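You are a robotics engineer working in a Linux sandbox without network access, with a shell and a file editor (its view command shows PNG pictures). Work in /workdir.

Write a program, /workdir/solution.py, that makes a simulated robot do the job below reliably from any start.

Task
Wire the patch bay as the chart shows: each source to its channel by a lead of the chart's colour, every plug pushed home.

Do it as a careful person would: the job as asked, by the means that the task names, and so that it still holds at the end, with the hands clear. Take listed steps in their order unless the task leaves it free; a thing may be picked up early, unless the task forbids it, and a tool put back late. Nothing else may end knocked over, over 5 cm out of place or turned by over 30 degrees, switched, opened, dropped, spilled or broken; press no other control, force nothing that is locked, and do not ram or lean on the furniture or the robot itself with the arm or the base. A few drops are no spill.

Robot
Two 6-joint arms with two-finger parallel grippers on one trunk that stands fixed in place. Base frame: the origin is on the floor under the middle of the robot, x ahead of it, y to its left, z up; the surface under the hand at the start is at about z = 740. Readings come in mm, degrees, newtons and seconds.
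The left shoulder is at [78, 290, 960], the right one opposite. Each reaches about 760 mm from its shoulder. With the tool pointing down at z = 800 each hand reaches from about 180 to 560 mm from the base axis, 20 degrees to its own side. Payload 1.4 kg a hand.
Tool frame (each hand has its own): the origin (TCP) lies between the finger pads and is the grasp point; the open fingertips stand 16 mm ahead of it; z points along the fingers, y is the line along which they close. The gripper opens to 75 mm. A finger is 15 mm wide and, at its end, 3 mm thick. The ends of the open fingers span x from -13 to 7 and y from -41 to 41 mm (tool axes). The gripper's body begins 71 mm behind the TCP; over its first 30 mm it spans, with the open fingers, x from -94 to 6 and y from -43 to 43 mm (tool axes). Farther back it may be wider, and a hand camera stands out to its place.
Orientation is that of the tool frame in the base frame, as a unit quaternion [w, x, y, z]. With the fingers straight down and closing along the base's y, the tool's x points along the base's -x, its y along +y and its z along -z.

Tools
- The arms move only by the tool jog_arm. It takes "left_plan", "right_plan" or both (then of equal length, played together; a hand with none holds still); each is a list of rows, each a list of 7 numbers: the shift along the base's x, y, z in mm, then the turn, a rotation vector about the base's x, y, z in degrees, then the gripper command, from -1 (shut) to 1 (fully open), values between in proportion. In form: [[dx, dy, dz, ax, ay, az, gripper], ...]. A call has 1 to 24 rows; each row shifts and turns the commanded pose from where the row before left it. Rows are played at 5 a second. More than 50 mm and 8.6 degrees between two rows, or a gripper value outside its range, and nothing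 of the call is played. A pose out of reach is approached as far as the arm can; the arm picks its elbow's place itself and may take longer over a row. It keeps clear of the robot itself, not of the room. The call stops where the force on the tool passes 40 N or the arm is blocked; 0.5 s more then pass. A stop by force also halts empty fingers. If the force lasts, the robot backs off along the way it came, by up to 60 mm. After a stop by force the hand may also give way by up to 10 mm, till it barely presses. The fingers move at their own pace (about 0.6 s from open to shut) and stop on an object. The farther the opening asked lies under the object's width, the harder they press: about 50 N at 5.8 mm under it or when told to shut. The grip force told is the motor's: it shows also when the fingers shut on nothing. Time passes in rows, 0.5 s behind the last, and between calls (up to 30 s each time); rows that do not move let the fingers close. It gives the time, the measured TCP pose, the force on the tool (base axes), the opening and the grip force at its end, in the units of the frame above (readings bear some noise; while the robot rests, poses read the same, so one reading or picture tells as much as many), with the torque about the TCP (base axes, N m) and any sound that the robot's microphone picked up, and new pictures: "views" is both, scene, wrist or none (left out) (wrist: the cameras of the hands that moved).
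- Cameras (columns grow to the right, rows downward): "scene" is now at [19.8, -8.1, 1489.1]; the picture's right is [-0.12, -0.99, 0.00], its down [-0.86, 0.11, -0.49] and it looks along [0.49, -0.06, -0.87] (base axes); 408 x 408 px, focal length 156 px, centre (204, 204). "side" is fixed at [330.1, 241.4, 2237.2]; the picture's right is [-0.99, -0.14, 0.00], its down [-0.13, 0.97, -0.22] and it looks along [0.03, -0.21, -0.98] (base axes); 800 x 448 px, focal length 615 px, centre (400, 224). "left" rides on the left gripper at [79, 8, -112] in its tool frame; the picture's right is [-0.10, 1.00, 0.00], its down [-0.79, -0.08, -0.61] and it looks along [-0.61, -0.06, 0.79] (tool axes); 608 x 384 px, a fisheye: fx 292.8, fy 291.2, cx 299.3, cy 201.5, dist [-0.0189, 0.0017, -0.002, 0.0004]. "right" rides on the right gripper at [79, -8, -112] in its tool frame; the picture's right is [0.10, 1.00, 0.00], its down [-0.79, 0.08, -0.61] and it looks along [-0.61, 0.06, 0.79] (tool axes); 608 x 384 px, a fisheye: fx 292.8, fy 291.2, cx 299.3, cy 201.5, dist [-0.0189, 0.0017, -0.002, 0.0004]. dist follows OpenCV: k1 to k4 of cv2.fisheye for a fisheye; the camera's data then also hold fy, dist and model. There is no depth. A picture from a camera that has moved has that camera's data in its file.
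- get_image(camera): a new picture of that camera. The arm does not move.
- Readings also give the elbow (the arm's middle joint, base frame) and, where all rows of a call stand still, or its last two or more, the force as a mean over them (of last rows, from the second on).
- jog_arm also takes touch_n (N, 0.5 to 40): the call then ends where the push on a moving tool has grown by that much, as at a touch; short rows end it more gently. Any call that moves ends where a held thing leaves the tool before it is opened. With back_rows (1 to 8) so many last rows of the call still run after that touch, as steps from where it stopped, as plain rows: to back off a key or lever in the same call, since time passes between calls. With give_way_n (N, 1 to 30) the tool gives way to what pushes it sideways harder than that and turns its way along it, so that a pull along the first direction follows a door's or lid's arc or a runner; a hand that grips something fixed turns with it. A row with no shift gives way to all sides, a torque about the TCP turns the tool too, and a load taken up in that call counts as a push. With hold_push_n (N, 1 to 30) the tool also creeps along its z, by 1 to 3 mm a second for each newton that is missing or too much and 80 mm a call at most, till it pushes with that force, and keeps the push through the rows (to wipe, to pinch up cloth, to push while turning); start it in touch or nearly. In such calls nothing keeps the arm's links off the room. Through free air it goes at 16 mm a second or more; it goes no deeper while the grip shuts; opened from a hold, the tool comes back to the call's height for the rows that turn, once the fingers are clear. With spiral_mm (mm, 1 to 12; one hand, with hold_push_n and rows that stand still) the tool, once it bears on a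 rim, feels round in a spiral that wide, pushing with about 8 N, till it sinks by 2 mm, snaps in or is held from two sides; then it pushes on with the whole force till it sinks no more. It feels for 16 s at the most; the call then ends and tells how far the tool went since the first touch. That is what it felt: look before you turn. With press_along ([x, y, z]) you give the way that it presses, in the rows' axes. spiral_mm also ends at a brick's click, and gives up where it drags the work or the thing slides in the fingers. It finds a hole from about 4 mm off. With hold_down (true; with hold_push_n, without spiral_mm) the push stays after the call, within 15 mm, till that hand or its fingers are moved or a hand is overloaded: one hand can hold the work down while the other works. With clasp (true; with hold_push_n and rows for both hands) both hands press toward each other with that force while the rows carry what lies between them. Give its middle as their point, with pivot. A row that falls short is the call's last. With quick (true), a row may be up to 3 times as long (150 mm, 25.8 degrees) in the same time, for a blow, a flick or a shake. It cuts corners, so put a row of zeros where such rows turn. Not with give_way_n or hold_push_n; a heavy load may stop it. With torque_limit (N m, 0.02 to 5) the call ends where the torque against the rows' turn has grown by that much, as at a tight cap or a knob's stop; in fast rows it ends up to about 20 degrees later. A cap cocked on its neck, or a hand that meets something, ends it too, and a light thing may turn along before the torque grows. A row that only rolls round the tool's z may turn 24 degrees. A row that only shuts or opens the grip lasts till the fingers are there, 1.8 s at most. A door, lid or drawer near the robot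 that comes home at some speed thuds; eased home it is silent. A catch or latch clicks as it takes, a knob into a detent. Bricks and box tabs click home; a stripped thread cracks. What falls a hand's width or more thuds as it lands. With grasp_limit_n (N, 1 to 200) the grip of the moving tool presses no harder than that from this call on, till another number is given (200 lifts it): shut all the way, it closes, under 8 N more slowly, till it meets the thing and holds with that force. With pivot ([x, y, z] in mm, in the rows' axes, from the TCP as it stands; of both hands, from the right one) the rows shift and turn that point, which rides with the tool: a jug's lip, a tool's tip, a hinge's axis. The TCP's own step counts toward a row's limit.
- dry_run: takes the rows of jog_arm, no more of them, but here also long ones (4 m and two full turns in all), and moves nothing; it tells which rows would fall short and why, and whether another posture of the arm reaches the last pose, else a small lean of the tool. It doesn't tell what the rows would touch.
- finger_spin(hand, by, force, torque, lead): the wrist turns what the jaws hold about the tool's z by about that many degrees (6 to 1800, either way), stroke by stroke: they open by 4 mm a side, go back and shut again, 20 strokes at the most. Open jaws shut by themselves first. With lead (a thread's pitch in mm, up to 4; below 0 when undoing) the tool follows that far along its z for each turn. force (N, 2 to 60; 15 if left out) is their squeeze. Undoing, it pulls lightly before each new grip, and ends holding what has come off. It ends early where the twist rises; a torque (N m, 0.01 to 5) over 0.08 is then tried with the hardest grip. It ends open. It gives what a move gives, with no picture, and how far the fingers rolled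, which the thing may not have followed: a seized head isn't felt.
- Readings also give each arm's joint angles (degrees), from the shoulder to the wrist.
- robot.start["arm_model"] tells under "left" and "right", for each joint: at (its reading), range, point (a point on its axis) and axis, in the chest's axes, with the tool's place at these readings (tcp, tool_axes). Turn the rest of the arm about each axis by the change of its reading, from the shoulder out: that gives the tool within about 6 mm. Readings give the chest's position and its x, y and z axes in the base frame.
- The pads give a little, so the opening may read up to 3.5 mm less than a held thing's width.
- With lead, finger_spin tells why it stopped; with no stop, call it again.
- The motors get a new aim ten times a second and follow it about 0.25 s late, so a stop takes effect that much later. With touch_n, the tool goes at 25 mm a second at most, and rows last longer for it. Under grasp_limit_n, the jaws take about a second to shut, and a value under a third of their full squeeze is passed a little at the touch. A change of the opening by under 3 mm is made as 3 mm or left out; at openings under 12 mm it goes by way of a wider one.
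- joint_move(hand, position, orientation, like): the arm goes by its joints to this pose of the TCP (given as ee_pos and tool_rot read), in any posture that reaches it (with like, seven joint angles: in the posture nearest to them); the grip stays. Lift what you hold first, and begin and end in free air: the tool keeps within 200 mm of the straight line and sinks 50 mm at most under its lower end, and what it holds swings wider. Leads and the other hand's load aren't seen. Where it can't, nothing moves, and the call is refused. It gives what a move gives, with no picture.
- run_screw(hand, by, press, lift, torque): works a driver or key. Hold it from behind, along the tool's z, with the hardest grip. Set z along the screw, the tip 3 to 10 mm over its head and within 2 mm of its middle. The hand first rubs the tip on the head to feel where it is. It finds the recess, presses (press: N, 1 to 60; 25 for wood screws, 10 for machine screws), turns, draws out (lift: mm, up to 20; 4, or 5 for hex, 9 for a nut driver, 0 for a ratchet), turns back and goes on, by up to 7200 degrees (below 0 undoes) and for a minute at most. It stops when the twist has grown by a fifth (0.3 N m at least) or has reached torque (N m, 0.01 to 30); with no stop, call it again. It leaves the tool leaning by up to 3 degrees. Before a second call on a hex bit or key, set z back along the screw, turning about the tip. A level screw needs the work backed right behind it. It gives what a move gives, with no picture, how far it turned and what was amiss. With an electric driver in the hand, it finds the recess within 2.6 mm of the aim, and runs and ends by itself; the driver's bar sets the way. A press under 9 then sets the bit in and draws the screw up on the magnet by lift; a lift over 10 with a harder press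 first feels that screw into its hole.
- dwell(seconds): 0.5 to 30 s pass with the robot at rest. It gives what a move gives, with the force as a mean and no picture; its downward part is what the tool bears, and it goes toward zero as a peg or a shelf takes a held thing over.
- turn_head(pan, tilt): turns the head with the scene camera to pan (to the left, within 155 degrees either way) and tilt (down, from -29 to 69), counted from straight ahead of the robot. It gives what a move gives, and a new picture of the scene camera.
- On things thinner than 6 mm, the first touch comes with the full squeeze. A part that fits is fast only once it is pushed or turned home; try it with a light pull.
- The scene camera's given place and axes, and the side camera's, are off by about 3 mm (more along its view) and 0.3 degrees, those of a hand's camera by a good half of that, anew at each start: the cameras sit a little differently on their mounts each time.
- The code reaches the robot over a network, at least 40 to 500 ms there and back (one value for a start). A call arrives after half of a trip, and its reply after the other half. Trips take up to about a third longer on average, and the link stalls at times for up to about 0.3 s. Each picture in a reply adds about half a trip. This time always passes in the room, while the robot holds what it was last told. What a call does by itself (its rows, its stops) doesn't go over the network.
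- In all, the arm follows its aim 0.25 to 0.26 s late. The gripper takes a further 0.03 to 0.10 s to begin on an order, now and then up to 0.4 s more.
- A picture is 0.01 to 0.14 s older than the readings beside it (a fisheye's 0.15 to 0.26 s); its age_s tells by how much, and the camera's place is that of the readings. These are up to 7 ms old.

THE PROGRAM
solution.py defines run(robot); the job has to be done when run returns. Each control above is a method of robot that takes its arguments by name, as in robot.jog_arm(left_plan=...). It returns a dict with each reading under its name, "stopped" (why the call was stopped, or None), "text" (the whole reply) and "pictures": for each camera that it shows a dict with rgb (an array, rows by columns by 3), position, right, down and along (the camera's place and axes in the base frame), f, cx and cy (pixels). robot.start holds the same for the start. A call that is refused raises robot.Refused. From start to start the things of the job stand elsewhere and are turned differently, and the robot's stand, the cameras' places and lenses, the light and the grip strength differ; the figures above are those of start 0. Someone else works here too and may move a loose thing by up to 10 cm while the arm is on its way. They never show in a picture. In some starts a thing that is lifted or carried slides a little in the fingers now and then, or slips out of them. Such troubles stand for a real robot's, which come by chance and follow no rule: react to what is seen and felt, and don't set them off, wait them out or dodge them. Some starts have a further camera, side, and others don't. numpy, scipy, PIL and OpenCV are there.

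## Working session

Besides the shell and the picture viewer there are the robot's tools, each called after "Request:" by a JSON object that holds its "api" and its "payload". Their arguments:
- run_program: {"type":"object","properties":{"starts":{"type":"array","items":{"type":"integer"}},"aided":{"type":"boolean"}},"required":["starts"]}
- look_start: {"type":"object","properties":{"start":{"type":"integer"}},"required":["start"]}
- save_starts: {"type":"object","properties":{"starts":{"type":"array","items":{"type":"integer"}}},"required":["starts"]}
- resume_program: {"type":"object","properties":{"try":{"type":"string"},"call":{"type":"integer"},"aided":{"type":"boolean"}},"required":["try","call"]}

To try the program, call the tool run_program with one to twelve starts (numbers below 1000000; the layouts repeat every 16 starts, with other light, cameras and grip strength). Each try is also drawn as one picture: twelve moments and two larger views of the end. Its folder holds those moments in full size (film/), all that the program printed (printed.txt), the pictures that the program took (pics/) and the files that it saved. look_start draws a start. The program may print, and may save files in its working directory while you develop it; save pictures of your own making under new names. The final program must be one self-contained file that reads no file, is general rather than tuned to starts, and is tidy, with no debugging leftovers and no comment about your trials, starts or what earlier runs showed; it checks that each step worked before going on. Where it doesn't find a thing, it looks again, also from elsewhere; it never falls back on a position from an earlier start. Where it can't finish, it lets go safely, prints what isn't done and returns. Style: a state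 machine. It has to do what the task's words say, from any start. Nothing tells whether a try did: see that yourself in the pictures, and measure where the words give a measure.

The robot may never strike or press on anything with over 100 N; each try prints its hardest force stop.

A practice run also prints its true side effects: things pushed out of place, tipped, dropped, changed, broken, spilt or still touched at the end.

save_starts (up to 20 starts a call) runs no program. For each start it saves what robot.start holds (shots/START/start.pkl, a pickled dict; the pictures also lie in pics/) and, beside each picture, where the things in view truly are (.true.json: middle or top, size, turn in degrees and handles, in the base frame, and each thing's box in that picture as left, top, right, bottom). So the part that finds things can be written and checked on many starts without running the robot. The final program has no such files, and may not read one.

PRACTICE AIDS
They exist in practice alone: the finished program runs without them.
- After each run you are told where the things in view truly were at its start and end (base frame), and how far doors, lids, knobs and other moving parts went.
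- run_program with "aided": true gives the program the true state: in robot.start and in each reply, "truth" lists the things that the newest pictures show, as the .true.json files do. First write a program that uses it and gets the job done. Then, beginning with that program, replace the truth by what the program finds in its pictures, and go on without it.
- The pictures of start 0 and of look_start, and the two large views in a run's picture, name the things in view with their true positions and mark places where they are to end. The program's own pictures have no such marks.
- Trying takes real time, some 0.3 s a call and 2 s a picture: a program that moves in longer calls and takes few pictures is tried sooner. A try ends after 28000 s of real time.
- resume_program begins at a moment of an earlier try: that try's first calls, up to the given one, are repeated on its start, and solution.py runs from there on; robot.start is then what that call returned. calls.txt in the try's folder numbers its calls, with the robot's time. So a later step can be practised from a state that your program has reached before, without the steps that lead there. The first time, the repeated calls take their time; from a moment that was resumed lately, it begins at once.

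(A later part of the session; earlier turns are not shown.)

Request:
{"api": "run_program", "payload": {"starts": [0,1,2,3,4,6,7,9,10,11,12,13]}}

```text
start 0: the program ran to its end; ended at 205 s after 74 calls; force stops 0; side effects: none; picture: runs/014_start0/film.png
truly, at the start (base frame, mm): red patch lead middle [504.0, 341.0, 743.0]; red patch plug middle [540.0, 241.0, 747.0], turned 129.0 degrees; red patch plug middle [501.0, 234.0, 747.0], turned 145.0 degrees; red patch lead middle [337.0, -376.0, 743.0]; red patch plug middle [333.0, -269.0, 747.0], turned 132.0 degrees; red patch plug middle [294.0, -278.0, 747.0], turned 159.0 degrees; red patch lead middle [636.0, -510.0, 743.0]; red patch plug middle [659.0, -406.0, 747.0], turned 117.0 degrees; red patch plug middle [620.0, -404.0, 747.0], turned 144.0 degrees; blue patch lead middle [337.0, 304.0, 743.0]; blue patch plug middle [335.0, 197.0, 747.0], turned 0.0 degrees; blue patch plug middle [296.0, 205.0, 747.0], turned 110.0 degrees; blue patch lead middle [541.0, -471.0, 743.0]; blue patch plug middle [562.0, -367.0, 747.0], turned 15.0 degrees; blue patch plug middle [522.0, -366.0, 747.0], turned 108.0 degrees; blue patch lead middle [392.0, -82.0, 743.0]
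truly, at the end (base frame, mm): red patch lead middle [504.0, 341.0, 743.0]; red patch plug middle [540.0, 241.0, 747.0], turned 129.0 degrees; red patch plug middle [501.0, 234.0, 747.0], turned 145.0 degrees; red patch lead middle [337.0, -376.0, 743.0]; red patch plug middle [333.0, -269.0, 747.0], turned 132.0 degrees; red patch plug middle [294.0, -278.0, 747.0], turned 159.0 degrees; red patch lead middle [636.0, -510.0, 743.0]; red patch plug middle [659.0, -406.0, 747.0], turned 117.0 degrees; red patch plug middle [620.0, -404.0, 747.0], turned 144.0 degrees; blue patch lead middle [337.0, 304.0, 743.0]; blue patch plug middle [335.0, 197.0, 747.0], turned 0.0 degrees; blue patch plug middle [296.0, 205.0, 747.0], turned 110.0 degrees; blue patch lead middle [541.0, -471.0, 743.0]; blue patch plug middle [562.0, -367.0, 747.0], turned 15.0 degrees; blue patch plug middle [522.0, -366.0, 747.0], turned 108.0 degrees; blue patch lead middle [367.0, -70.0, 777.0]

start 1: the program ran to its end; ended at 200 s after 73 calls; force stops 0; side effects: none; picture: runs/014_start1/film.png
truly, at the start (base frame, mm): red patch lead middle [426.0, 184.0, 743.0]; red patch plug middle [405.0, 87.0, 747.0], turned 150.0 degrees; red patch plug middle [366.0, 94.0, 747.0], turned -6.0 degrees; red patch lead middle [319.0, -396.0, 743.0]; red patch plug middle [284.0, -295.0, 747.0], turned 157.0 degrees; red patch plug middle [249.0, -315.0, 747.0], turned 135.0 degrees; red patch lead middle [571.0, -467.0, 743.0]; red patch plug middle [617.0, -370.0, 747.0], turned 112.0 degrees; red patch plug middle [578.0, -360.0, 747.0], turned 90.0 degrees; blue patch lead middle [303.0, 188.0, 743.0]; blue patch plug middle [282.0, 83.0, 747.0], turned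 -10.0 degrees; blue patch plug middle [245.0, 98.0, 747.0], turned 100.0 degrees; blue patch lead middle [503.0, -485.0, 743.0]; blue patch plug middle [499.0, -378.0, 747.0], turned 35.0 degrees; blue patch plug middle [460.0, -387.0, 747.0], turned 90.0 degrees; blue patch lead middle [395.0, -260.0, 743.0]
truly, at the end (base frame, mm): red patch lead middle [426.0, 184.0, 743.0]; red patch plug middle [405.0, 87.0, 747.0], turned 150.0 degrees; red patch plug middle [366.0, 94.0, 747.0], turned -6.0 degrees; red patch lead middle [319.0, -396.0, 743.0]; red patch plug middle [284.0, -295.0, 747.0], turned 157.0 degrees; red patch plug middle [249.0, -315.0, 747.0], turned 135.0 degrees; red patch lead middle [571.0, -467.0, 743.0]; red patch plug middle [617.0, -370.0, 747.0], turned 112.0 degrees; red patch plug middle [578.0, -360.0, 747.0], turned 90.0 degrees; blue patch lead middle [303.0, 188.0, 743.0]; blue patch plug middle [282.0, 83.0, 747.0], turned -10.0 degrees; blue patch plug middle [245.0, 98.0, 747.0], turned 100.0 degrees; blue patch lead middle [503.0, -485.0, 743.0]; blue patch plug middle [499.0, -378.0, 747.0], turned 35.0 degrees; blue patch plug middle [460.0, -387.0, 747.0], turned 90.0 degrees; blue patch lead middle [341.0, -85.0, 776.0]

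start 2: the program ran to its end; ended at 225 s after 80 calls; force stops 0; side effects: none; picture: runs/014_start2/film.png
truly, at the start (base frame, mm): red patch lead middle [484.0, 257.0, 746.0]; red patch plug middle [518.0, 157.0, 747.0], turned -157.0 degrees; red patch plug middle [483.0, 156.0, 748.0], turned -163.0 degrees; red patch lead middle [344.0, -415.0, 743.0]; red patch plug middle [333.0, -308.0, 747.0], turned 178.0 degrees; red patch plug middle [295.0, -323.0, 747.0], turned 30.0 degrees; red patch lead middle [675.0, -512.0, 743.0]; red patch plug middle [644.0, -409.0, 747.0], turned 147.0 degrees; red patch plug middle [608.0, -428.0, 747.0], turned 173.0 degrees; blue patch lead middle [327.0, 243.0, 743.0]; blue patch plug middle [340.0, 137.0, 747.0], turned 94.0 degrees; blue patch plug middle [300.0, 140.0, 747.0], turned 142.0 degrees; blue patch lead middle [513.0, -564.0, 743.0]; blue patch plug middle [535.0, -459.0, 747.0], turned 14.0 degrees; blue patch plug middle [495.0, -459.0, 747.0], turned 108.0 degrees; blue patch lead middle [310.0, -149.0, 743.0]
truly, at the end (base frame, mm): red patch lead middle [484.0, 257.0, 746.0]; red patch plug middle [518.0, 157.0, 747.0], turned -157.0 degrees; red patch plug middle [483.0, 156.0, 748.0], turned -163.0 degrees; red patch lead middle [344.0, -415.0, 743.0]; red patch plug middle [333.0, -308.0, 747.0], turned 178.0 degrees; red patch plug middle [295.0, -323.0, 747.0], turned 30.0 degrees; red patch lead middle [675.0, -512.0, 743.0]; red patch plug middle [644.0, -409.0, 747.0], turned 147.0 degrees; red patch plug middle [608.0, -428.0, 747.0], turned 173.0 degrees; blue patch lead middle [327.0, 243.0, 743.0]; blue patch plug middle [340.0, 137.0, 747.0],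 turned 94.0 degrees; blue patch plug middle [300.0, 140.0, 747.0], turned 142.0 degrees; blue patch lead middle [513.0, -564.0, 743.0]; blue patch plug middle [535.0, -459.0, 747.0], turned 14.0 degrees; blue patch plug middle [495.0, -459.0, 747.0], turned 108.0 degrees; blue patch lead middle [351.0, -162.0, 754.0]

start 3: the program ran to its end; ended at 127 s after 46 calls; force stops 0; side effects: none; picture: runs/014_start3/film.png
truly, at the start (base frame, mm): red patch lead middle [514.0, 350.0, 743.0]; red patch plug middle [540.0, 247.0, 747.0], turned 50.0 degrees; red patch plug middle [500.0, 244.0, 747.0], turned 168.0 degrees; red patch lead middle [329.0, -291.0, 743.0]; red patch plug middle [369.0, -191.0, 747.0], turned 108.0 degrees; red patch plug middle [330.0, -184.0, 747.0], turned 135.0 degrees; red patch lead middle [625.0, -451.0, 743.0]; red patch plug middle [667.0, -352.0, 747.0], turned 106.0 degrees; red patch plug middle [628.0, -344.0, 747.0], turned 133.0 degrees; blue patch lead middle [385.0, 324.0, 743.0]; blue patch plug middle [382.0, 218.0, 747.0], turned -7.0 degrees; blue patch plug middle [343.0, 224.0, 747.0], turned 155.0 degrees; blue patch lead middle [542.0, -421.0, 743.0]; blue patch plug middle [553.0, -315.0, 747.0], turned 20.0 degrees; blue patch plug middle [514.0, -318.0, 747.0], turned 113.0 degrees; blue patch lead middle [334.0, -35.0, 743.0]
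truly, at the end (base frame, mm): red patch lead middle [514.0, 350.0, 743.0]; red patch plug middle [540.0, 247.0, 747.0], turned 50.0 degrees; red patch plug middle [500.0, 244.0, 747.0], turned 168.0 degrees; red patch lead middle [329.0, -291.0, 743.0]; red patch plug middle [369.0, -191.0, 747.0], turned 108.0 degrees; red patch plug middle [330.0, -184.0, 747.0], turned 135.0 degrees; red patch lead middle [625.0, -451.0, 743.0]; red patch plug middle [667.0, -352.0, 747.0], turned 106.0 degrees; red patch plug middle [628.0, -344.0, 747.0], turned 133.0 degrees; blue patch lead middle [385.0, 324.0, 743.0]; blue patch plug middle [382.0, 218.0, 747.0], turned -7.0 degrees; blue patch plug middle [343.0, 224.0, 747.0], turned 155.0 degrees; blue patch lead middle [542.0, -421.0, 743.0]; blue patch plug middle [553.0, -315.0, 747.0], turned 20.0 degrees; blue patch plug middle [514.0, -318.0, 747.0], turned 113.0 degrees; blue patch lead middle [374.0, 21.0, 776.0]

start 4: the program ran to its end; ended at 234 s after 83 calls; force stops 0; side effects: none; picture: runs/014_start4/film.png
truly, at the start (base frame, mm): red patch lead middle [423.0, 119.0, 743.0]; red patch plug middle [427.0, 12.0, 747.0], turned 67.0 degrees; red patch plug middle [387.0, 19.0, 747.0], turned 137.0 degrees; red patch lead middle [302.0, -432.0, 743.0]; red patch plug middle [322.0, -327.0, 747.0], turned 119.0 degrees; red patch plug middle [282.0, -327.0, 747.0], turned 145.0 degrees; red patch lead middle [574.0, -537.0, 743.0]; red patch plug middle [627.0, -444.0, 747.0], turned 104.0 degrees; red patch plug middle [590.0, -431.0, 747.0], turned 112.0 degrees; blue patch lead middle [320.0, 231.0, 743.0]; blue patch plug middle [360.0, 132.0, 747.0], turned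 23.0 degrees; blue patch plug middle [321.0, 124.0, 747.0], turned 133.0 degrees; blue patch lead middle [518.0, -530.0, 743.0]; blue patch plug middle [545.0, -427.0, 747.0], turned 10.0 degrees; blue patch plug middle [506.0, -424.0, 747.0], turned 108.0 degrees; blue patch lead middle [407.0, -241.0, 743.0]
truly, at the end (base frame, mm): red patch lead middle [423.0, 119.0, 743.0]; red patch plug middle [427.0, 12.0, 747.0], turned 67.0 degrees; red patch plug middle [387.0, 19.0, 747.0], turned 137.0 degrees; red patch lead middle [302.0, -432.0, 743.0]; red patch plug middle [322.0, -327.0, 747.0], turned 119.0 degrees; red patch plug middle [282.0, -327.0, 747.0], turned 145.0 degrees; red patch lead middle [574.0, -537.0, 743.0]; red patch plug middle [627.0, -444.0, 747.0], turned 104.0 degrees; red patch plug middle [590.0, -431.0, 747.0], turned 112.0 degrees; blue patch lead middle [320.0, 231.0, 743.0]; blue patch plug middle [360.0, 132.0, 747.0], turned 23.0 degrees; blue patch plug middle [321.0, 124.0, 747.0], turned 133.0 degrees; blue patch lead middle [518.0, -530.0, 743.0]; blue patch plug middle [545.0, -427.0, 747.0], turned 10.0 degrees; blue patch plug middle [506.0, -424.0, 747.0], turned 108.0 degrees; blue patch lead middle [388.0, -136.0, 777.0]

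start 6: the program ran to its end; ended at 225 s after 75 calls; force stops 0; side effects: none; picture: runs/014_start6/film.png
truly, at the start (base frame, mm): red patch lead middle [575.0, 193.0, 743.0]; red patch plug middle [595.0, 88.0, 747.0], turned 130.0 degrees; red patch plug middle [555.0, 88.0, 747.0], turned 128.0 degrees; red patch lead middle [440.0, -463.0, 743.0]; red patch plug middle [433.0, -354.0, 747.0], turned 34.0 degrees; red patch plug middle [395.0, -368.0, 747.0], turned -175.0 degrees; red patch lead middle [634.0, -577.0, 745.0]; red patch plug middle [704.0, -496.0, 747.0], turned 148.0 degrees; red patch plug middle [684.0, -486.0, 747.0], turned 142.0 degrees; blue patch lead middle [380.0, 142.0, 743.0]; blue patch plug middle [412.0, 40.0, 747.0], turned 18.0 degrees; blue patch plug middle [372.0, 35.0, 747.0], turned 128.0 degrees; blue patch lead middle [579.0, -607.0, 745.0]; blue patch plug middle [593.0, -505.0, 747.0], turned 5.0 degrees; blue patch plug middle [559.0, -499.0, 747.0], turned 1.0 degrees; blue patch lead middle [457.0, -175.0, 743.0]
truly, at the end (base frame, mm): red patch lead middle [575.0, 193.0, 743.0]; red patch plug middle [595.0, 88.0, 747.0], turned 130.0 degrees; red patch plug middle [555.0, 88.0, 747.0], turned 128.0 degrees; red patch lead middle [440.0, -463.0, 743.0]; red patch plug middle [433.0, -354.0, 747.0], turned 26.0 degrees; red patch plug middle [395.0, -368.0, 747.0], turned -175.0 degrees; red patch lead middle [634.0, -577.0, 745.0]; red patch plug middle [704.0, -496.0, 747.0], turned 148.0 degrees; red patch plug middle [684.0, -486.0, 747.0], turned 142.0 degrees; blue patch lead middle [380.0, 142.0, 743.0]; blue patch plug middle [412.0, 40.0, 747.0], turned 18.0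 degrees; blue patch plug middle [372.0, 35.0, 747.0], turned 128.0 degrees; blue patch lead middle [579.0, -607.0, 745.0]; blue patch plug middle [593.0, -505.0, 747.0], turned 5.0 degrees; blue patch plug middle [559.0, -499.0, 747.0], turned 1.0 degrees; blue patch lead middle [400.0, -196.0, 776.0]

start 7: the program ran to its end; ended at 131 s after 48 calls; force stops 0; side effects: none; picture: runs/014_start7/film.png
truly, at the start (base frame, mm): red patch lead middle [544.0, 391.0, 744.0]; red patch plug middle [551.0, 282.0, 747.0], turned 53.0 degrees; red patch plug middle [518.0, 291.0, 747.0], turned -122.0 degrees; red patch lead middle [339.0, -335.0, 743.0]; red patch plug middle [374.0, -233.0, 747.0], turned 111.0 degrees; red patch plug middle [334.0, -227.0, 747.0], turned 137.0 degrees; red patch lead middle [673.0, -410.0, 743.0]; red patch plug middle [639.0, -308.0, 747.0], turned 148.0 degrees; red patch plug middle [604.0, -328.0, 747.0], turned 174.0 degrees; blue patch lead middle [268.0, 282.0, 743.0]; blue patch plug middle [333.0, 196.0, 747.0], turned -156.0 degrees; blue patch plug middle [297.0, 179.0, 747.0], turned -156.0 degrees; blue patch lead middle [535.0, -459.0, 743.0]; blue patch plug middle [554.0, -354.0, 747.0], turned 16.0 degrees; blue patch plug middle [514.0, -355.0, 747.0], turned 109.0 degrees; blue patch lead middle [347.0, -53.0, 743.0]
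truly, at the end (base frame, mm): red patch lead middle [544.0, 391.0, 744.0]; red patch plug middle [551.0, 282.0, 747.0], turned 53.0 degrees; red patch plug middle [518.0, 291.0, 747.0], turned -122.0 degrees; red patch lead middle [339.0, -335.0, 743.0]; red patch plug middle [374.0, -233.0, 747.0], turned 111.0 degrees; red patch plug middle [334.0, -227.0, 747.0], turned 137.0 degrees; red patch lead middle [673.0, -410.0, 743.0]; red patch plug middle [639.0, -308.0, 747.0], turned 148.0 degrees; red patch plug middle [604.0, -328.0, 747.0], turned 174.0 degrees; blue patch lead middle [268.0, 282.0, 743.0]; blue patch plug middle [333.0, 196.0, 747.0], turned -156.0 degrees; blue patch plug middle [297.0, 179.0, 747.0], turned -156.0 degrees; blue patch lead middle [535.0, -459.0, 743.0]; blue patch plug middle [554.0, -354.0, 747.0], turned 16.0 degrees; blue patch plug middle [514.0, -355.0, 747.0], turned 109.0 degrees; blue patch lead middle [363.0, 34.0, 774.0]

start 9: the program ran to its end; ended at 233 s after 83 calls; force stops 0; side effects: none; picture: runs/014_start9/film.png
truly, at the start (base frame, mm): red patch lead middle [531.0, 194.0, 743.0]; red patch plug middle [549.0, 89.0, 747.0], turned 118.0 degrees; red patch plug middle [509.0, 90.0, 747.0], turned 135.0 degrees; red patch lead middle [335.0, -464.0, 743.0]; red patch plug middle [332.0, -357.0, 747.0], turned 136.0 degrees; red patch plug middle [293.0, -365.0, 747.0], turned 144.0 degrees; red patch lead middle [641.0, -578.0, 743.0]; red patch plug middle [663.0, -473.0, 747.0], turned 118.0 degrees; red patch plug middle [623.0, -473.0, 747.0], turned 144.0 degrees; blue patch lead middle [417.0, 72.0, 743.0]; blue patch plug middle [412.0, -35.0, 747.0], turned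 -2.0 degrees; blue patch plug middle [373.0, -25.0, 747.0], turned 108.0 degrees; blue patch lead middle [527.0, -617.0, 743.0]; blue patch plug middle [564.0, -517.0, 747.0], turned 6.0 degrees; blue patch plug middle [524.0, -510.0, 747.0], turned 99.0 degrees; blue patch lead middle [375.0, -305.0, 743.0]
truly, at the end (base frame, mm): red patch lead middle [531.0, 194.0, 743.0]; red patch plug middle [549.0, 89.0, 747.0], turned 118.0 degrees; red patch plug middle [509.0, 90.0, 747.0], turned 135.0 degrees; red patch lead middle [335.0, -464.0, 743.0]; red patch plug middle [332.0, -357.0, 747.0], turned 174.0 degrees; red patch plug middle [293.0, -365.0, 747.0], turned 144.0 degrees; red patch lead middle [641.0, -578.0, 743.0]; red patch plug middle [663.0, -473.0, 747.0], turned 118.0 degrees; red patch plug middle [623.0, -473.0, 747.0], turned 144.0 degrees; blue patch lead middle [417.0, 72.0, 743.0]; blue patch plug middle [412.0, -35.0, 747.0], turned -2.0 degrees; blue patch plug middle [373.0, -25.0, 747.0], turned 108.0 degrees; blue patch lead middle [527.0, -617.0, 743.0]; blue patch plug middle [564.0, -517.0, 747.0], turned 6.0 degrees; blue patch plug middle [524.0, -510.0, 747.0], turned 99.0 degrees; blue patch lead middle [375.0, -179.0, 778.0]

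start 10: the program ran to its end; ended at 217 s after 77 calls; force stops 0; side effects: none; picture: runs/014_start10/film.png
truly, at the start (base frame, mm): red patch lead middle [524.0, 401.0, 747.0]; red patch plug middle [567.0, 307.0, 747.0], turned -151.0 degrees; red patch plug middle [528.0, 299.0, 748.0], turned -163.0 degrees; red patch lead middle [445.0, -248.0, 743.0]; red patch plug middle [452.0, -141.0, 747.0], turned 126.0 degrees; red patch plug middle [413.0, -146.0, 747.0], turned 132.0 degrees; red patch lead middle [663.0, -417.0, 743.0]; red patch plug middle [677.0, -310.0, 747.0], turned 23.0 degrees; red patch plug middle [645.0, -313.0, 747.0], turned 7.0 degrees; blue patch lead middle [379.0, 346.0, 745.0]; blue patch plug middle [384.0, 240.0, 747.0], turned 174.0 degrees; blue patch plug middle [353.0, 242.0, 747.0], turned 175.0 degrees; blue patch lead middle [575.0, -373.0, 743.0]; blue patch plug middle [595.0, -268.0, 747.0], turned 12.0 degrees; blue patch plug middle [555.0, -268.0, 747.0], turned 110.0 degrees; blue patch lead middle [399.0, -20.0, 743.0]
truly, at the end (base frame, mm): red patch lead middle [524.0, 401.0, 747.0]; red patch plug middle [567.0, 307.0, 747.0], turned -151.0 degrees; red patch plug middle [528.0, 299.0, 748.0], turned -163.0 degrees; red patch lead middle [445.0, -248.0, 743.0]; red patch plug middle [452.0, -141.0, 747.0], turned 17.0 degrees; red patch plug middle [413.0, -146.0, 747.0], turned 107.0 degrees; red patch lead middle [663.0, -417.0, 743.0]; red patch plug middle [677.0, -310.0, 747.0], turned 23.0 degrees; red patch plug middle [645.0, -313.0, 747.0], turned 7.0 degrees; blue patch lead middle [379.0, 346.0, 745.0]; blue patch plug middle [384.0, 240.0, 747.0], turned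 174.0 degrees; blue patch plug middle [353.0, 242.0, 747.0], turned 175.0 degrees; blue patch lead middle [575.0, -373.0, 743.0]; blue patch plug middle [595.0, -268.0, 747.0], turned 12.0 degrees; blue patch plug middle [555.0, -268.0, 747.0], turned 110.0 degrees; blue patch lead middle [408.0, -5.0, 775.0]

start 11: the program ran to its end; ended at 205 s after 74 calls; force stops 0; side effects: none; picture: runs/014_start11/film.png
truly, at the start (base frame, mm): red patch lead middle [541.0, 205.0, 743.0]; red patch plug middle [551.0, 99.0, 747.0], turned 115.0 degrees; red patch plug middle [511.0, 102.0, 747.0], turned 131.0 degrees; red patch lead middle [293.0, -464.0, 743.0]; red patch plug middle [354.0, -376.0, 747.0], turned 95.0 degrees; red patch plug middle [317.0, -360.0, 747.0], turned 121.0 degrees; red patch lead middle [681.0, -596.0, 743.0]; red patch plug middle [686.0, -489.0, 747.0], turned 127.0 degrees; red patch plug middle [647.0, -494.0, 747.0], turned 154.0 degrees; blue patch lead middle [382.0, 93.0, 747.0]; blue patch plug middle [384.0, -15.0, 747.0], turned 169.0 degrees; blue patch plug middle [345.0, -8.0, 747.0], turned 169.0 degrees; blue patch lead middle [549.0, -599.0, 743.0]; blue patch plug middle [566.0, -493.0, 747.0], turned 17.0 degrees; blue patch plug middle [526.0, -494.0, 747.0], turned 111.0 degrees; blue patch lead middle [395.0, -231.0, 743.0]
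truly, at the end (base frame, mm): red patch lead middle [541.0, 205.0, 743.0]; red patch plug middle [551.0, 99.0, 747.0], turned 115.0 degrees; red patch plug middle [511.0, 102.0, 747.0], turned 131.0 degrees; red patch lead middle [293.0, -464.0, 743.0]; red patch plug middle [354.0, -376.0, 747.0], turned 95.0 degrees; red patch plug middle [317.0, -360.0, 747.0], turned 121.0 degrees; red patch lead middle [681.0, -596.0, 743.0]; red patch plug middle [686.0, -489.0, 747.0], turned 127.0 degrees; red patch plug middle [647.0, -494.0, 747.0], turned 154.0 degrees; blue patch lead middle [382.0, 93.0, 747.0]; blue patch plug middle [384.0, -15.0, 747.0], turned 169.0 degrees; blue patch plug middle [345.0, -8.0, 747.0], turned 169.0 degrees; blue patch lead middle [549.0, -599.0, 743.0]; blue patch plug middle [566.0, -493.0, 747.0], turned 17.0 degrees; blue patch plug middle [526.0, -494.0, 747.0], turned 111.0 degrees; blue patch lead middle [345.0, -169.0, 776.0]

start 12: the program ran to its end; ended at 183 s after 61 calls; force stops 0; side effects: wp bay is still touched; wp blue lead a is still touched; picture: runs/014_start12/film.png
truly, at the start (base frame, mm): red patch lead middle [510.0, 365.0, 743.0]; red patch plug middle [539.0, 262.0, 747.0], turned 124.0 degrees; red patch plug middle [499.0, 259.0, 747.0], turned 141.0 degrees; red patch lead middle [393.0, -408.0, 743.0]; red patch plug middle [388.0, -301.0, 747.0], turned 150.0 degrees; red patch plug middle [349.0, -310.0, 747.0], turned 162.0 degrees; red patch lead middle [610.0, -446.0, 743.0]; red patch plug middle [623.0, -339.0, 747.0], turned 123.0 degrees; red patch plug middle [583.0, -342.0, 747.0], turned 149.0 degrees; blue patch lead middle [339.0, 335.0, 743.0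]; blue patch plug middle [369.0, 232.0, 747.0], turned 18.0 degrees; blue patch plug middle [329.0, 228.0, 747.0], turned 127.0 degrees; blue patch lead middle [516.0, -431.0, 743.0]; blue patch plug middle [541.0, -327.0, 747.0], turned 13.0 degrees; blue patch plug middle [501.0, -325.0, 747.0], turned 106.0 degrees; blue patch lead middle [366.0, -78.0, 743.0]
truly, at the end (base frame, mm): red patch lead middle [510.0, 365.0, 743.0]; red patch plug middle [539.0, 262.0, 747.0], turned 124.0 degrees; red patch plug middle [499.0, 259.0, 747.0], turned 141.0 degrees; red patch lead middle [393.0, -408.0, 743.0]; red patch plug middle [388.0, -301.0, 747.0], turned 150.0 degrees; red patch plug middle [349.0, -310.0, 747.0], turned 162.0 degrees; red patch lead middle [610.0, -446.0, 743.0]; red patch plug middle [623.0, -339.0, 747.0], turned 123.0 degrees; red patch plug middle [583.0, -342.0, 747.0], turned 149.0 degrees; blue patch lead middle [339.0, 335.0, 743.0]; blue patch plug middle [369.0, 232.0, 747.0], turned 18.0 degrees; blue patch plug middle [329.0, 228.0, 747.0], turned 127.0 degrees; blue patch lead middle [516.0, -431.0, 743.0]; blue patch plug middle [541.0, -327.0, 747.0], turned 13.0 degrees; blue patch plug middle [501.0, -325.0, 747.0], turned 106.0 degrees; blue patch lead middle [343.0, -48.0, 744.0]

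start 13: the program ran to its end; ended at 58 s after 17 calls; force stops 1, the hardest at 40 N; side effects: none; picture: runs/014_start13/film.png
truly, at the start (base frame, mm): red patch lead middle [540.0, 349.0, 743.0]; red patch plug middle [544.0, 243.0, 747.0], turned 111.0 degrees; red patch plug middle [504.0, 249.0, 747.0], turned 127.0 degrees; red patch lead middle [375.0, -298.0, 743.0]; red patch plug middle [372.0, -190.0, 747.0], turned 93.0 degrees; red patch plug middle [334.0, -199.0, 747.0], turned -171.0 degrees; red patch lead middle [667.0, -450.0, 743.0]; red patch plug middle [694.0, -346.0, 747.0], turned 115.0 degrees; red patch plug middle [654.0, -344.0, 747.0], turned 141.0 degrees; blue patch lead middle [315.0, 367.0, 744.0]; blue patch plug middle [333.0, 261.0, 747.0], turned -85.0 degrees; blue patch plug middle [292.0, 262.0, 747.0], turned 146.0 degrees; blue patch lead middle [560.0, -457.0, 743.0]; blue patch plug middle [569.0, -350.0, 747.0], turned 21.0 degrees; blue patch plug middle [529.0, -354.0, 747.0], turned 115.0 degrees; blue patch lead middle [308.0, -139.0, 743.0]
truly, at the end (base frame, mm): red patch lead middle [540.0, 349.0, 743.0]; red patch plug middle [544.0, 243.0, 747.0], turned 111.0 degrees; red patch plug middle [504.0, 249.0, 747.0], turned 127.0 degrees; red patch lead middle [375.0, -298.0, 743.0]; red patch plug middle [372.0, -190.0, 747.0], turned 93.0 degrees; red patch plug middle [334.0, -199.0, 747.0], turned -170.0 degrees; red patch lead middle [667.0, -450.0, 743.0]; red patch plug middle [654.0, -344.0, 747.0], turned 141.0 degrees; blue patch lead middle [315.0, 367.0, 744.0]; blue patch plug middle [333.0, 261.0, 747.0], turned -85.0 degrees; blue patch plug middle [292.0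, 262.0, 747.0], turned 146.0 degrees; blue patch lead middle [560.0, -457.0, 743.0]; blue patch lead middle [307.0, -136.0, 743.0]; blue patch plug middle [357.0, -44.0, 747.0], turned 156.0 degrees; blue patch plug middle [318.0, -27.0, 747.0], turned 20.0 degrees; yellow patch lead middle [700.0, 369.0, 743.0]
```

```bash
cd /workdir; for d in runs/014_*; do echo $d; grep -h -A3 "RESULT" $d/out.txt | grep -v "^\[[0-9]* [0-9]*s\]   \|LEADS\|^--\|TIP\|PICKED" | cut -c1-260; done
```

```text
runs/014_start0
[50 141s] RESULT 3 wiggle 0 8+7(16):18.3 8+3(18):18.5 11+1(20):19.2 13+1(23):19.4 15+1(24):19.3 17+1(26):19.4 19+1(28):20.6 21+1(31):20.1 23+1(32):20.6 25+1(35):20.8 28+1(38):21.5 28+3(35):31.1 after 30.879377739511824
[51 145s] RESULT landing [-43.6  -8.2   0.1] -45.86985964904326
[73 202s] RESULT 14 wiggle 2.5 8+7(15):30.7 after 19.64383079625486
runs/014_start1
[43 117s] RESULT 3 wiggle 0 8+7(15):18.9 8+3(17):20.2 11+1(18):20.7 13+1(21):20.9 15+1(23):21.0 17+1(20):30.9 after 29.736274374854872
[44 120s] RESULT landing [-39.6  -0.3  -0. ] -41.16673975601313
[72 196s] RESULT 14 wiggle 2.5 8+7(19):21.6 8+3(20):22.2 11+1(10):22.0 13+1(12):22.4 15+1(13):23.7 17+1(13):28.1 19+1(18):32.3 after 30.008468802403
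runs/014_start10
[47 131s] RESULT 3 wiggle 0 8+7(21):18.1 8+3(22):18.3 11+1(24):19.2 13+1(27):19.2 15+1(29):20.2 17+1(32):20.2 19+1(32):20.2 21+1(30):30.6 after 29.812693710122744
[48 135s] RESULT landing [-0.6 41.4 -0.1] -61.661334485571075
[76 213s] RESULT 14 wiggle 2.5 8+7(20):18.8 8+3(21):19.3 11+1(8):21.0 13+1(10):21.7 15+1(11):23.3 17+1(12):26.9 19+1(14):29.7 after 30.567417869149835
runs/014_start11
[46 128s] RESULT 3 wiggle 0 8+7(17):18.8 8+3(19):19.4 11+1(21):19.5 13+1(24):19.7 15+1(24):19.9 17+1(26):20.3 19+1(29):20.5 21+1(31):21.2 23+1(26):31.4 after 31.196715195111096
[47 132s] RESULT landing [-40.4   0.3   0.1] -45.109610043275666
[73 201s] RESULT 14 wiggle 2.5 8+7(18):18.4 8+3(20):18.5 11+1(6):23.5 13+1(8):27.5 15+1(13):31.4 after 30.277733911871906
runs/014_start12
[39 115s] RESULT 3 wiggle 0 8+7(17):24.8 8+3(16):30.5 after None
[40 119s] RESULT landing [-33.5   8.3  -0. ] -33.557881228820605
[61 182s] RESULT                 ~~~~~~~~~~~^^^^^
  File "solution.py", line 1463, in wrapped
    r=old(self,*a,**k); f(self,r,*a); return r
  File "solution.py", line 1346, in tip_place
runs/014_start13
[17 57s] RESULT 
    self.play([], rest=4, look=look, opening=opening)
    ~~~~~~~~~^^^^^^^^^^^^^^^^^^^^^^^^^^^^^^^^^^^^^^^^
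  File "solution.py", line 376, in play
runs/014_start2
[52 147s] RESULT 3 wiggle 0 8+7(23):20.7 8+3(20):19.8 11+1(20):20.3 13+1(23):20.7 15+1(25):21.7 17+1(27):20.2 19+1(29):18.9 21+1(31):19.3 23+1(33):4.5 25+1(35):4.7 28+1(38):5.3 28+3(41):18.9 28+6(41):3.6 after None
[53 150s] RESULT landing [-36.6  -1.6   0. ] -33.94823934243732
[79 221s] RESULT 14 wiggle 2.5 8+7(19):21.4 8+3(20):21.0 11+1(10):23.9 13+1(11):27.0 15+1(14):30.7 after 27.624731201909356
runs/014_start3
[45 124s] RESULT 3 wiggle 0 8+7(19):18.7 8+3(20):19.6 11+1(23):19.7 13+1(26):20.0 15+1(27):20.3 17+1(31):20.6 19+1(32):20.9 21+1(31):28.9 after 28.82207465171615
[46 127s] RESULT landing [-1.6 52.5 -0.1] -61.82008320211489
[46 127s] RESULT Traceback (most recent call last):
  File "solution.py", line 1497, in run
    lead,p,g=best(c,R,[lead]); c.pick(R,p,g); c.leads.remove(lead)
             ~~~~^^^^^^^^^^^^
runs/014_start4
[50 136s] RESULT 3 wiggle 0 8+7(18):19.6 8+3(22):19.4 11+1(23):19.9 13+1(24):20.2 15+1(26):20.9 17+1(29):20.9 19+1(31):21.1 21+1(34):21.3 23+1(34):22.0 25+1(37):22.4 28+1(36):25.8 28+3(39):28.8 after 27.513769994440054
[51 139s] RESULT landing [-29.4   8.2   0.1] -36.00769010591037
[82 231s] RESULT 14 wiggle 2.5 8+7(19):16.9 8+3(20):18.5 11+1(11):19.2 13+1(14):20.6 15+1(17):22.5 17+1(19):21.8 19+1(20):22.1 21+1(23):25.1 23+1(24):27.5 25+1(24):30.1 after 28.914608791849616
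runs/014_start6
[47 142s] RESULT 3 wiggle 0 8+7(21):19.4 8+3(22):19.9 11+1(24):19.3 13+1(27):20.2 15+1(29):20.3 17+1(33):21.6 19+1(33):21.6 21+1(34):22.7 23+1(34):25.6 25+1(34):29.0 after 27.782939848387457
[48 146s] RESULT landing [-26.4  -9.6   0.1] -36.23669847638638
[74 221s] RESULT 14 wiggle 2.5 8+7(18):18.9 8+3(19):19.7 11+1(9):20.4 13+1(8):25.8 15+1(11):29.3 after 30.828953072485717
runs/014_start7
[47 128s] RESULT 3 wiggle 0 8+7(16):19.8 8+3(16):20.1 11+1(21):20.6 13+1(22):21.1 15+1(23):21.1 17+1(25):21.5 19+1(28):21.9 21+1(30):22.1 23+1(31):22.2 25+1(29):31.6 after 30.05089617464313
[48 131s] RESULT landing [-1.1 52.  -0.2] -68.96205984979346
[48 131s] RESULT Traceback (most recent call last):
  File "solution.py", line 1497, in run
    lead,p,g=best(c,R,[lead]); c.pick(R,p,g); c.leads.remove(lead)
             ~~~~^^^^^^^^^^^^
runs/014_start9
[48 129s] RESULT 3 wiggle 0 8+7(16):16.7 8+3(18):17.4 11+1(19):18.5 13+1(23):19.0 15+1(24):18.9 17+1(28):18.8 19+1(27):19.1 21+1(31):19.4 23+1(33):19.6 25+1(32):20.2 28+1(32):20.0 28+3(36):20.5 28+6(32):28.4 after 29.931871322250856
[49 132s] RESULT landing [-38.6   9.6   0.1] -41.5904487558214
[82 230s] RESULT 14 wiggle 2.5 8+7(21):14.7 8+3(20):17.5 11+1(9):19.4 13+1(13):20.1 15+1(13):22.4 17+1(16):22.7 19+1(18):23.4 21+1(20):25.1 23+1(21):26.4 25+1(19):28.1 28+1(19):17.4 28+3(16):32.3 after 30.40592961607831
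```

```bash
cd /workdir && f(){ cut -c1-200 | sed 's/_run_module_as_main\///; s/_run_code\///'; }; echo S0; grep "TIP\|PICKED" runs/014_start0/out.txt | tail -7 | f; echo S12; grep "TIP\|PICKED" runs/014_start12/out.txt | f; tail -4 runs/014_start12/out.txt | f; echo S2; grep "TIP\|PICKED" runs/014_start2/out.txt | head -19 | f; echo S13; tail -11 runs/014_start13/out.txt | f; for s in 1 3 4 6 7 9 10 11; do grep -h "PICKED" runs/014_start$s/out.txt | cut -c1-90; grep TIP runs/014_start$s/out.txt | awk '{k=$4} k!=p{print} {p=k}' | cut -c1-110; done
```

```text
S0
[42 124s] TIP 3 [21.5  0.1  0.5] held [-4.  -0.4  0.9] pitch -0.7 yaw -0.7 q 0.77 dir [1.  0.3] bay [473.8 -92.9 793.4] -4.3
[43 127s] TIP 3 [31.1  0.1  0.5] held [-4.6 -0.4  0.9] pitch -1.3 yaw -0.5 q 0.77 dir [0.2 1.3] bay [473.3 -92.3 793.3] -4.4
[56 158s] PICKED blue [ 321.3 -169.1  747.1] -79 (42.0, 0, 20) w 11.9 [-0.4  0.  -0. ] pitch -0.0 yaw -0.0 q 0.00
[59 168s] TIP 14 [-7.2 -2.9 -5.6] held [ 0.3 -0.6  0.4] pitch -2.0 yaw -0.6 q 0.59 dir [ 0.7 -2.3] bay [471.9 -88.5 794.7] -3.9
[60 171s] TIP 14 [-5.9 -0.5 -0. ] held [ 1.2 -0.6  0.5] pitch -2.4 yaw -0.7 q 0.52 dir [ 0.1 -0.3] bay [472.  -88.5 794.6] -4.0
[62 174s] TIP 14 [13.8  0.2 -1.9] held [ 3.3 -0.4  0.9] pitch -5.5 yaw -0.3 q 0.61 dir [ 0.5 -6. ] bay [468.8 -87.6 791.8] -3.5
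[66 186s] TIP 14 [30.7  0.4 -3.2] held [12.4 -0.2 -1. ] pitch -5.8 yaw -0.4 q 0.58 dir [-0.  -6.5] bay [470.  -88.  791.6] -3.5
S12
[18 61s] PICKED blue [317.3  19.2 747. ] 108 (42.0, 0, 0) w 11.9 [ 0.  0. -0.] pitch 0.0 yaw 0.0 q 0.00
[23 78s] TIP 3 [-3.2  4.9 -1.6] held [11.2  0.6  2.4] pitch -8.8 yaw 1.2 q 0.65 dir [  5.1 -11.5] bay [446.3 -22.2 792.7] -7.8
[24 82s] TIP 3 [-0.9 -0.2  1.3] held [15.   0.9  1.5] pitch -7.6 yaw 1.5 q 0.65 dir [0.4 2.1] bay [446.1 -21.7 793. ] -7.6
[25 84s] TIP 3 [-4.8 -0.5 -0.4] held [16.1  1.1  1.2] pitch -7.6 yaw 1.4 q 0.65 dir [-0.2  0.3] bay [446.3 -22.  793. ] -7.6
[27 88s] TIP 3 [15.9 -0.8  8.7] held [14.9  1.5 -0.3] pitch -1.8 yaw -0.2 q 0.58 dir [-3.4 12.2] bay [444.9 -19.5 789.9] -7.3
[31 99s] TIP 3 [24.8  0.4  4.4] held [23.   1.5  0.9] pitch -4.7 yaw 1.3 q 0.70 dir [0.6 6. ] bay [446.5 -20.7 790. ] -7.4
[32 101s] TIP 3 [30.5  0.8  4.3] held [28.4  2.   0. ] pitch -2.7 yaw 1.4 q 0.69 dir [1.1 9.1] bay [446.2 -20.7 789.7] -7.6
[45 131s] PICKED blue [307.5 -78.4 747. ] -70 (42.0, -14, 20) w 12.0 [-0.4  0.  -2.3] pitch -0.0 yaw 0.0 q 0.00
[48 141s] TIP 14 [-2.8  0.  -1.2] held [16.3  1.7 -3.4] pitch -2.9 yaw 0.4 q 0.61 dir [ 1.  -1.1] bay [448.  -23.6 793.2] -7.6
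[49 144s] TIP 14 [-3.9  0.6  1.3] held [17.6  1.8 -3.7] pitch -3.0 yaw 0.6 q 0.59 dir [0.3 0.3] bay [448.3 -23.7 793.3] -7.6
[51 147s] TIP 14 [14.1  2.7  9.7] held [15.8  1.6 -3.1] pitch -2.3 yaw 0.1 q 0.62 dir [-1.2  3.6] bay [446.9 -21.1 791.4] -7.6
[55 158s] TIP 14 [22.5  3.7  5. ] held [23.9  1.6 -1.8] pitch -5.5 yaw 0.8 q 0.69 dir [ 1.2 -3.1] bay [448.4 -22.2 791.3] -7.5
[56 160s] TIP 14 [15.3  3.1  9.7] held [16.7  1.6 -2. ] pitch 3.3 yaw -0.1 q 0.68 dir [-0.  11.9] bay [448.7 -22.5 791.2] -7.8
[57 165s] TIP 14 [ 9.9  2.5 13.4] held [11.4  1.4  0.3] pitch 16.5 yaw -0.4 q 0.64 dir [ 0.1 31.4] bay [448.6 -23.1 791. ] -7.8
[58 169s] TIP 14 [18.3  3.   6.6] held [16.2  1.6  3.9] pitch 13.0 yaw 0.1 q 0.61 dir [ 1.  22.8] bay [448.9 -23.2 791.1] -7.5
[59 174s] TIP 14 [ 11.2   1.7 -39.9] held [  6.4   2.8 -12.1] pitch -15.6 yaw -1.4 q 0.61 dir [ -2.6 -28.9] bay [449.2 -23.3 791.3] -7.2
[60 178s] TIP 14 [ 17.4  -1.9 -27.2] held [-11.9   1.2  -9.1] pitch -13.7 yaw -0.9 q 0.46 dir [ -6.  -20.1] bay [450.4 -22.9 791.9] -8.1
  File "solution.py", line 1268, in see_held
    raise Setback(f"the {found.colour} plug doesn't show between the fingers")
sol.Setback: the blue plug doesn't show between the fingers

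S2
[19 62s] PICKED blue [349.  -54.  747.1] 51 (42.0, 0, 0) w 11.8 [ 0.  0. -0.] pitch 0.0 yaw 0.0 q 0.00
[24 80s] TIP 3 [-2.9  1.7  0.8] held [16.   0.1 -0.3] pitch -12.6 yaw 0.1 q 0.66 dir [-1.9 -5. ] bay [ 472.6 -142.4  791.5] -3.9
[25 83s] TIP 3 [-12.9   0.8   0.2] held [10.5  0.2  1.2] pitch -11.3 yaw 1.0 q 0.69 dir [2.2 2. ] bay [ 472.3 -142.5  791.2] -3.9
[26 86s] TIP 3 [ 0.4 -0.4  5. ] held [15.5  1.1 -2.1] pitch -3.4 yaw -0.3 q 0.62 dir [-2.1 13.8] bay [ 472.3 -142.2  791.2] -3.9
[27 89s] TIP 3 [-6.7  0.3 -0.6] held [15.   1.1 -2. ] pitch -3.3 yaw -0.1 q 0.61 dir [0.1 0.3] bay [ 472.7 -142.4  791.3] -3.8
[29 93s] TIP 3 [20.7  2.4  3.8] held [21.9  1.  -1.7] pitch -7.6 yaw 1.4 q 0.71 dir [ 2.7 -5. ] bay [ 472.7 -139.3  790.1] -3.2
[33 104s] TIP 3 [20.7  2.5  3.2] held [21.7  1.2 -1.2] pitch -6.2 yaw 1.0 q 0.71 dir [ 3.3 -3.1] bay [ 474.  -140.2  790.7] -3.4
[34 106s] TIP 3 [19.8  2.7  2.9] held [20.8  1.1 -0.8] pitch -5.8 yaw 1.4 q 0.69 dir [ 4.4 -2.9] bay [ 473.5 -139.8  790.8] -3.5
[35 108s] TIP 3 [20.3  2.8  2.9] held [21.3  1.1 -0.9] pitch -5.7 yaw 1.4 q 0.69 dir [ 5.  -2.9] bay [ 473.9 -141.1  791.1] -3.7
[36 111s] TIP 3 [20.7  2.8  2.9] held [21.7  1.2 -1. ] pitch -5.6 yaw 1.4 q 0.69 dir [ 5.1 -2.7] bay [ 474.2 -141.4  791. ] -3.9
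[37 113s] TIP 3 [21.7  2.8  2.7] held [22.7  1.3 -1.1] pitch -5.6 yaw 1.2 q 0.70 dir [ 5.1 -2.7] bay [ 474.7 -142.   791.3] -3.7
[38 115s] TIP 3 [20.2  2.7  3.1] held [21.2  1.2 -0.8] pitch -5.2 yaw 1.2 q 0.66 dir [ 5.4 -2.1] bay [ 475.3 -142.7  791.3] -3.7
[39 118s] TIP 3 [18.9  2.4  3.2] held [19.8  1.2 -0.5] pitch -5.3 yaw 1.0 q 0.67 dir [ 5.2 -2.2] bay [ 475.2 -143.3  791.5] -4.1
[40 120s] TIP 3 [19.3  2.4  3.1] held [20.2  1.2 -0.6] pitch -5.3 yaw 0.9 q 0.66 dir [ 5.4 -2.2] bay [ 475.5 -143.7  791.6] -4.3
[41 122s] TIP 3 [ 4.5  0.8 11.4] held [ 6.   0.9 -1.2] pitch 6.7 yaw -0.5 q 0.63 dir [ 3.8 18.7] bay [ 476.3 -144.4  792. ] -4.3
[42 124s] TIP 3 [ 4.7  0.8 11.6] held [ 6.3  1.  -1.3] pitch 7.0 yaw -0.5 q 0.63 dir [ 4.1 19.3] bay [ 476.6 -144.6  792.1] -4.3
[43 127s] TIP 3 [ 5.3  0.7 11.2] held [ 6.8  1.  -1.2] pitch 6.5 yaw -0.6 q 0.60 dir [ 4.1 18.4] bay [ 477.1 -145.3  792.6] -4.5
[44 129s] TIP 3 [18.9  2.4  3.4] held [19.7  1.2 -0.6] pitch -4.6 yaw 0.8 q 0.65 dir [ 6.4 -1.2] bay [ 477.4 -145.5  792.7] -4.4
[45 131s] TIP 3 [ 3.6  0.7 10.9] held [4.5 0.7 0.1] pitch 9.2 yaw -0.1 q 0.71 dir [ 6.9 22.2] bay [ 477.8 -145.6  793. ] -4.4
S13
[14 53s]   r pick/travel/move [318.3 -39.3 800.1] [78.4 41.6  0.2] lag [-0.5  1.3  0.5 -1.  -0.9 -0.6] F [-0.23, 0.84, 2.43] w 28.1 PIC  
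[15 55s]   r pick/settle [308.4 -49.9 767.2] [74.3 41.6  0.3] lag [-0.4  1.   0.1 -0.3 -0.9 -0.8] F [0.3, -0.1, 2.4] w 28.1   
[16 56s]   r pick/move [307.4 -49.2 755.8] [75.  41.   0.6] lag [ 0.5  2.6 -0.9 -3.3 -0.9 -0.7] F [-5.6, -8.4, 16.1] w 28.1   
[17 57s]   r pick/grip [310.6 -41.9 757. ] [76.8 43.1 -0.6] lag [ 0.5  2.  -1.  -1.1 -0.3 -0.8] F [-5.1, -9.09, 16.16] w 15.4  stopped in row 1 (right hand): the force on
[17 57s] RESULT 
    self.play([], rest=4, look=look, opening=opening)
    ~~~~~~~~~^^^^^^^^^^^^^^^^^^^^^^^^^^^^^^^^^^^^^^^^
  File "solution.py", line 376, in play
    raise Setback(f"the {self.hand} arm: {reply['stopped']}")
sol.Setback: the right arm: stopped in row 1 (right hand): the force on the tool passed its limit at 40 N (the readings are from after the stop); the commanded pose is now the measured one

[20 63s] PICKED blue [ 353.2 -178.3  746.9] 110 (42.0, 0, 0) w 12.1 [ 0.  0. -0.] pitch 0.
[49 133s] PICKED blue [ 318.7 -170.7  747. ] -72 (42.0, -7, 10) w 12.1 [-0.1  0.  -1.2] pi
[25 80s] TIP 3 [-4.2  0.4 -0.4] held [-3.3  0.9  2.1] pitch -0.6 yaw -0.1 q 0.78 dir [-0.2  0.3] bay [458.9 -9
[52 142s] TIP 14 [-11.2  -5.1  -4.1] held [0.7 1.  0.9] pitch -0.7 yaw -0.2 q 0.77 dir [-0.1 -1.6] bay [462.8 
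[19 62s] PICKED blue [364.   67.6 747. ] 84 (42.0, 0, 0) w 12.2 [ 0.  0. -0.] pitch 0.0 ya
[24 79s] TIP 3 [-7.3 -2.4 -3.8] held [-3.5  1.4 -0.1] pitch -1.5 yaw -0.5 q 0.68 dir [ 3.5 -0.9] bay [488.9 -3
[20 62s] PICKED blue [ 349.  -158.2  747. ] 114 (42.0, 0, 0) w 12.2 [ 0.  0. -0.] pitch 0.
[56 152s] PICKED blue [ 358.8 -209.4  747.1] -66 (42.0, 0, 0) w 12.6 [ 0.  0. -0.] pitch 0
[25 80s] TIP 3 [-10.5   1.   -2.8] held [-2.2  1.3  0.1] pitch -0.2 yaw -0.7 q 0.75 dir [-0.1 -1.2] bay [ 491.
[59 162s] TIP 14 [-9.  -2.  -4.5] held [-0.9  1.3 -0.4] pitch -1.2 yaw -0.6 q 0.71 dir [-0.4 -2.3] bay [ 491. 
[19 68s] PICKED blue [416.  -81.8 746.9] 98 (42.0, 0, 0) w 12.1 [ 0.  0. -0.] pitch 0.0 ya
[53 160s] PICKED blue [ 381.3 -293.5  747.1] -63 (42.0, 0, 0) w 12.1 [ 0.  0. -0.] pitch 0
[24 87s] TIP 3 [-6.4  0.6 -4.6] held [0.9 2.3 1.5] pitch 1.5 yaw -0.2 q 0.65 dir [ 1.8 -1.1] bay [ 504.9 -197.
[56 171s] TIP 14 [-9.   1.2 -1.3] held [-1.   2.   0.9] pitch -1.2 yaw -0.4 q 0.63 dir [ 0.9 -1. ] bay [ 505.4
[18 58s] PICKED blue [386.2  52.2 746.9] 81 (42.0, 0, 0) w 12.5 [ 0.  0. -0.] pitch 0.0 ya
[23 75s] TIP 3 [-7.5 -2.1 -0.7] held [-0.4  0.4  0.4] pitch 0.4 yaw -0.5 q 0.83 dir [ 4.  -0.7] bay [466.6 -20
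[19 61s] PICKED blue [ 397.9 -205.5  747. ] 67 (42.0, 0, 0) w 12.5 [ 0.  0. -0.] pitch 0.0
[54 145s] PICKED blue [ 348.4 -246.5  747.1] -71 (42.0, 0, 0) w 12.0 [ 0.  0. -0.] pitch 0
[23 76s] TIP 3 [-6.5  0.   1. ] held [-1.2  2.   0.7] pitch 0.5 yaw -0.3 q 0.75 dir [-0.2  0.8] bay [ 490.7 -1
[57 154s] TIP 14 [-10.2  -3.   -4.1] held [ 2.   2.3 -0.1] pitch 0.5 yaw -0.1 q 0.65 dir [ 0.1 -0.7] bay [ 491
[20 65s] PICKED blue [376.6  78.9 746.9] 114 (42.0, 0, 0) w 11.9 [ 0.  0. -0.] pitch 0.0 y
[53 148s] PICKED blue [407.7 -46.  746.9] -88 (42.0, 0, 30) w 12.2 [-0.9  0.  -0. ] pitch 
[25 83s] TIP 3 [-6.6 -2.2 -2.7] held [-0.   1.7 -0.2] pitch -0.3 yaw -0.1 q 0.67 dir [ 3.2 -0.5] bay [506.9   
[56 158s] TIP 14 [-6.1 -1.7 -2.7] held [-1.2  1.9 -1.2] pitch -1.2 yaw -0.5 q 0.66 dir [-0.2 -1.3] bay [507.1 
[19 62s] PICKED blue [ 347.8 -139.4  747.1] 106 (42.0, 0, 0) w 12.2 [ 0.  0. -0.] pitch 0.
[52 145s] PICKED blue [ 299.8 -249.5  747.1] -81 (42.0, 0, 10) w 12.2 [-0.1 -0.  -0. ] pit
[24 80s] TIP 3 [-10.3  -1.5  -4.3] held [-8.  -0.7  4.3] pitch -0.5 yaw -0.1 q 0.81 dir [ 0.5 -1.7] bay [ 446.
[55 155s] TIP 14 [-9.2 -1.7 -3. ] held [-5.4 -0.9  4.3] pitch -1.8 yaw -0.4 q 0.79 dir [ 0.2 -0.5] bay [ 451.6
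```

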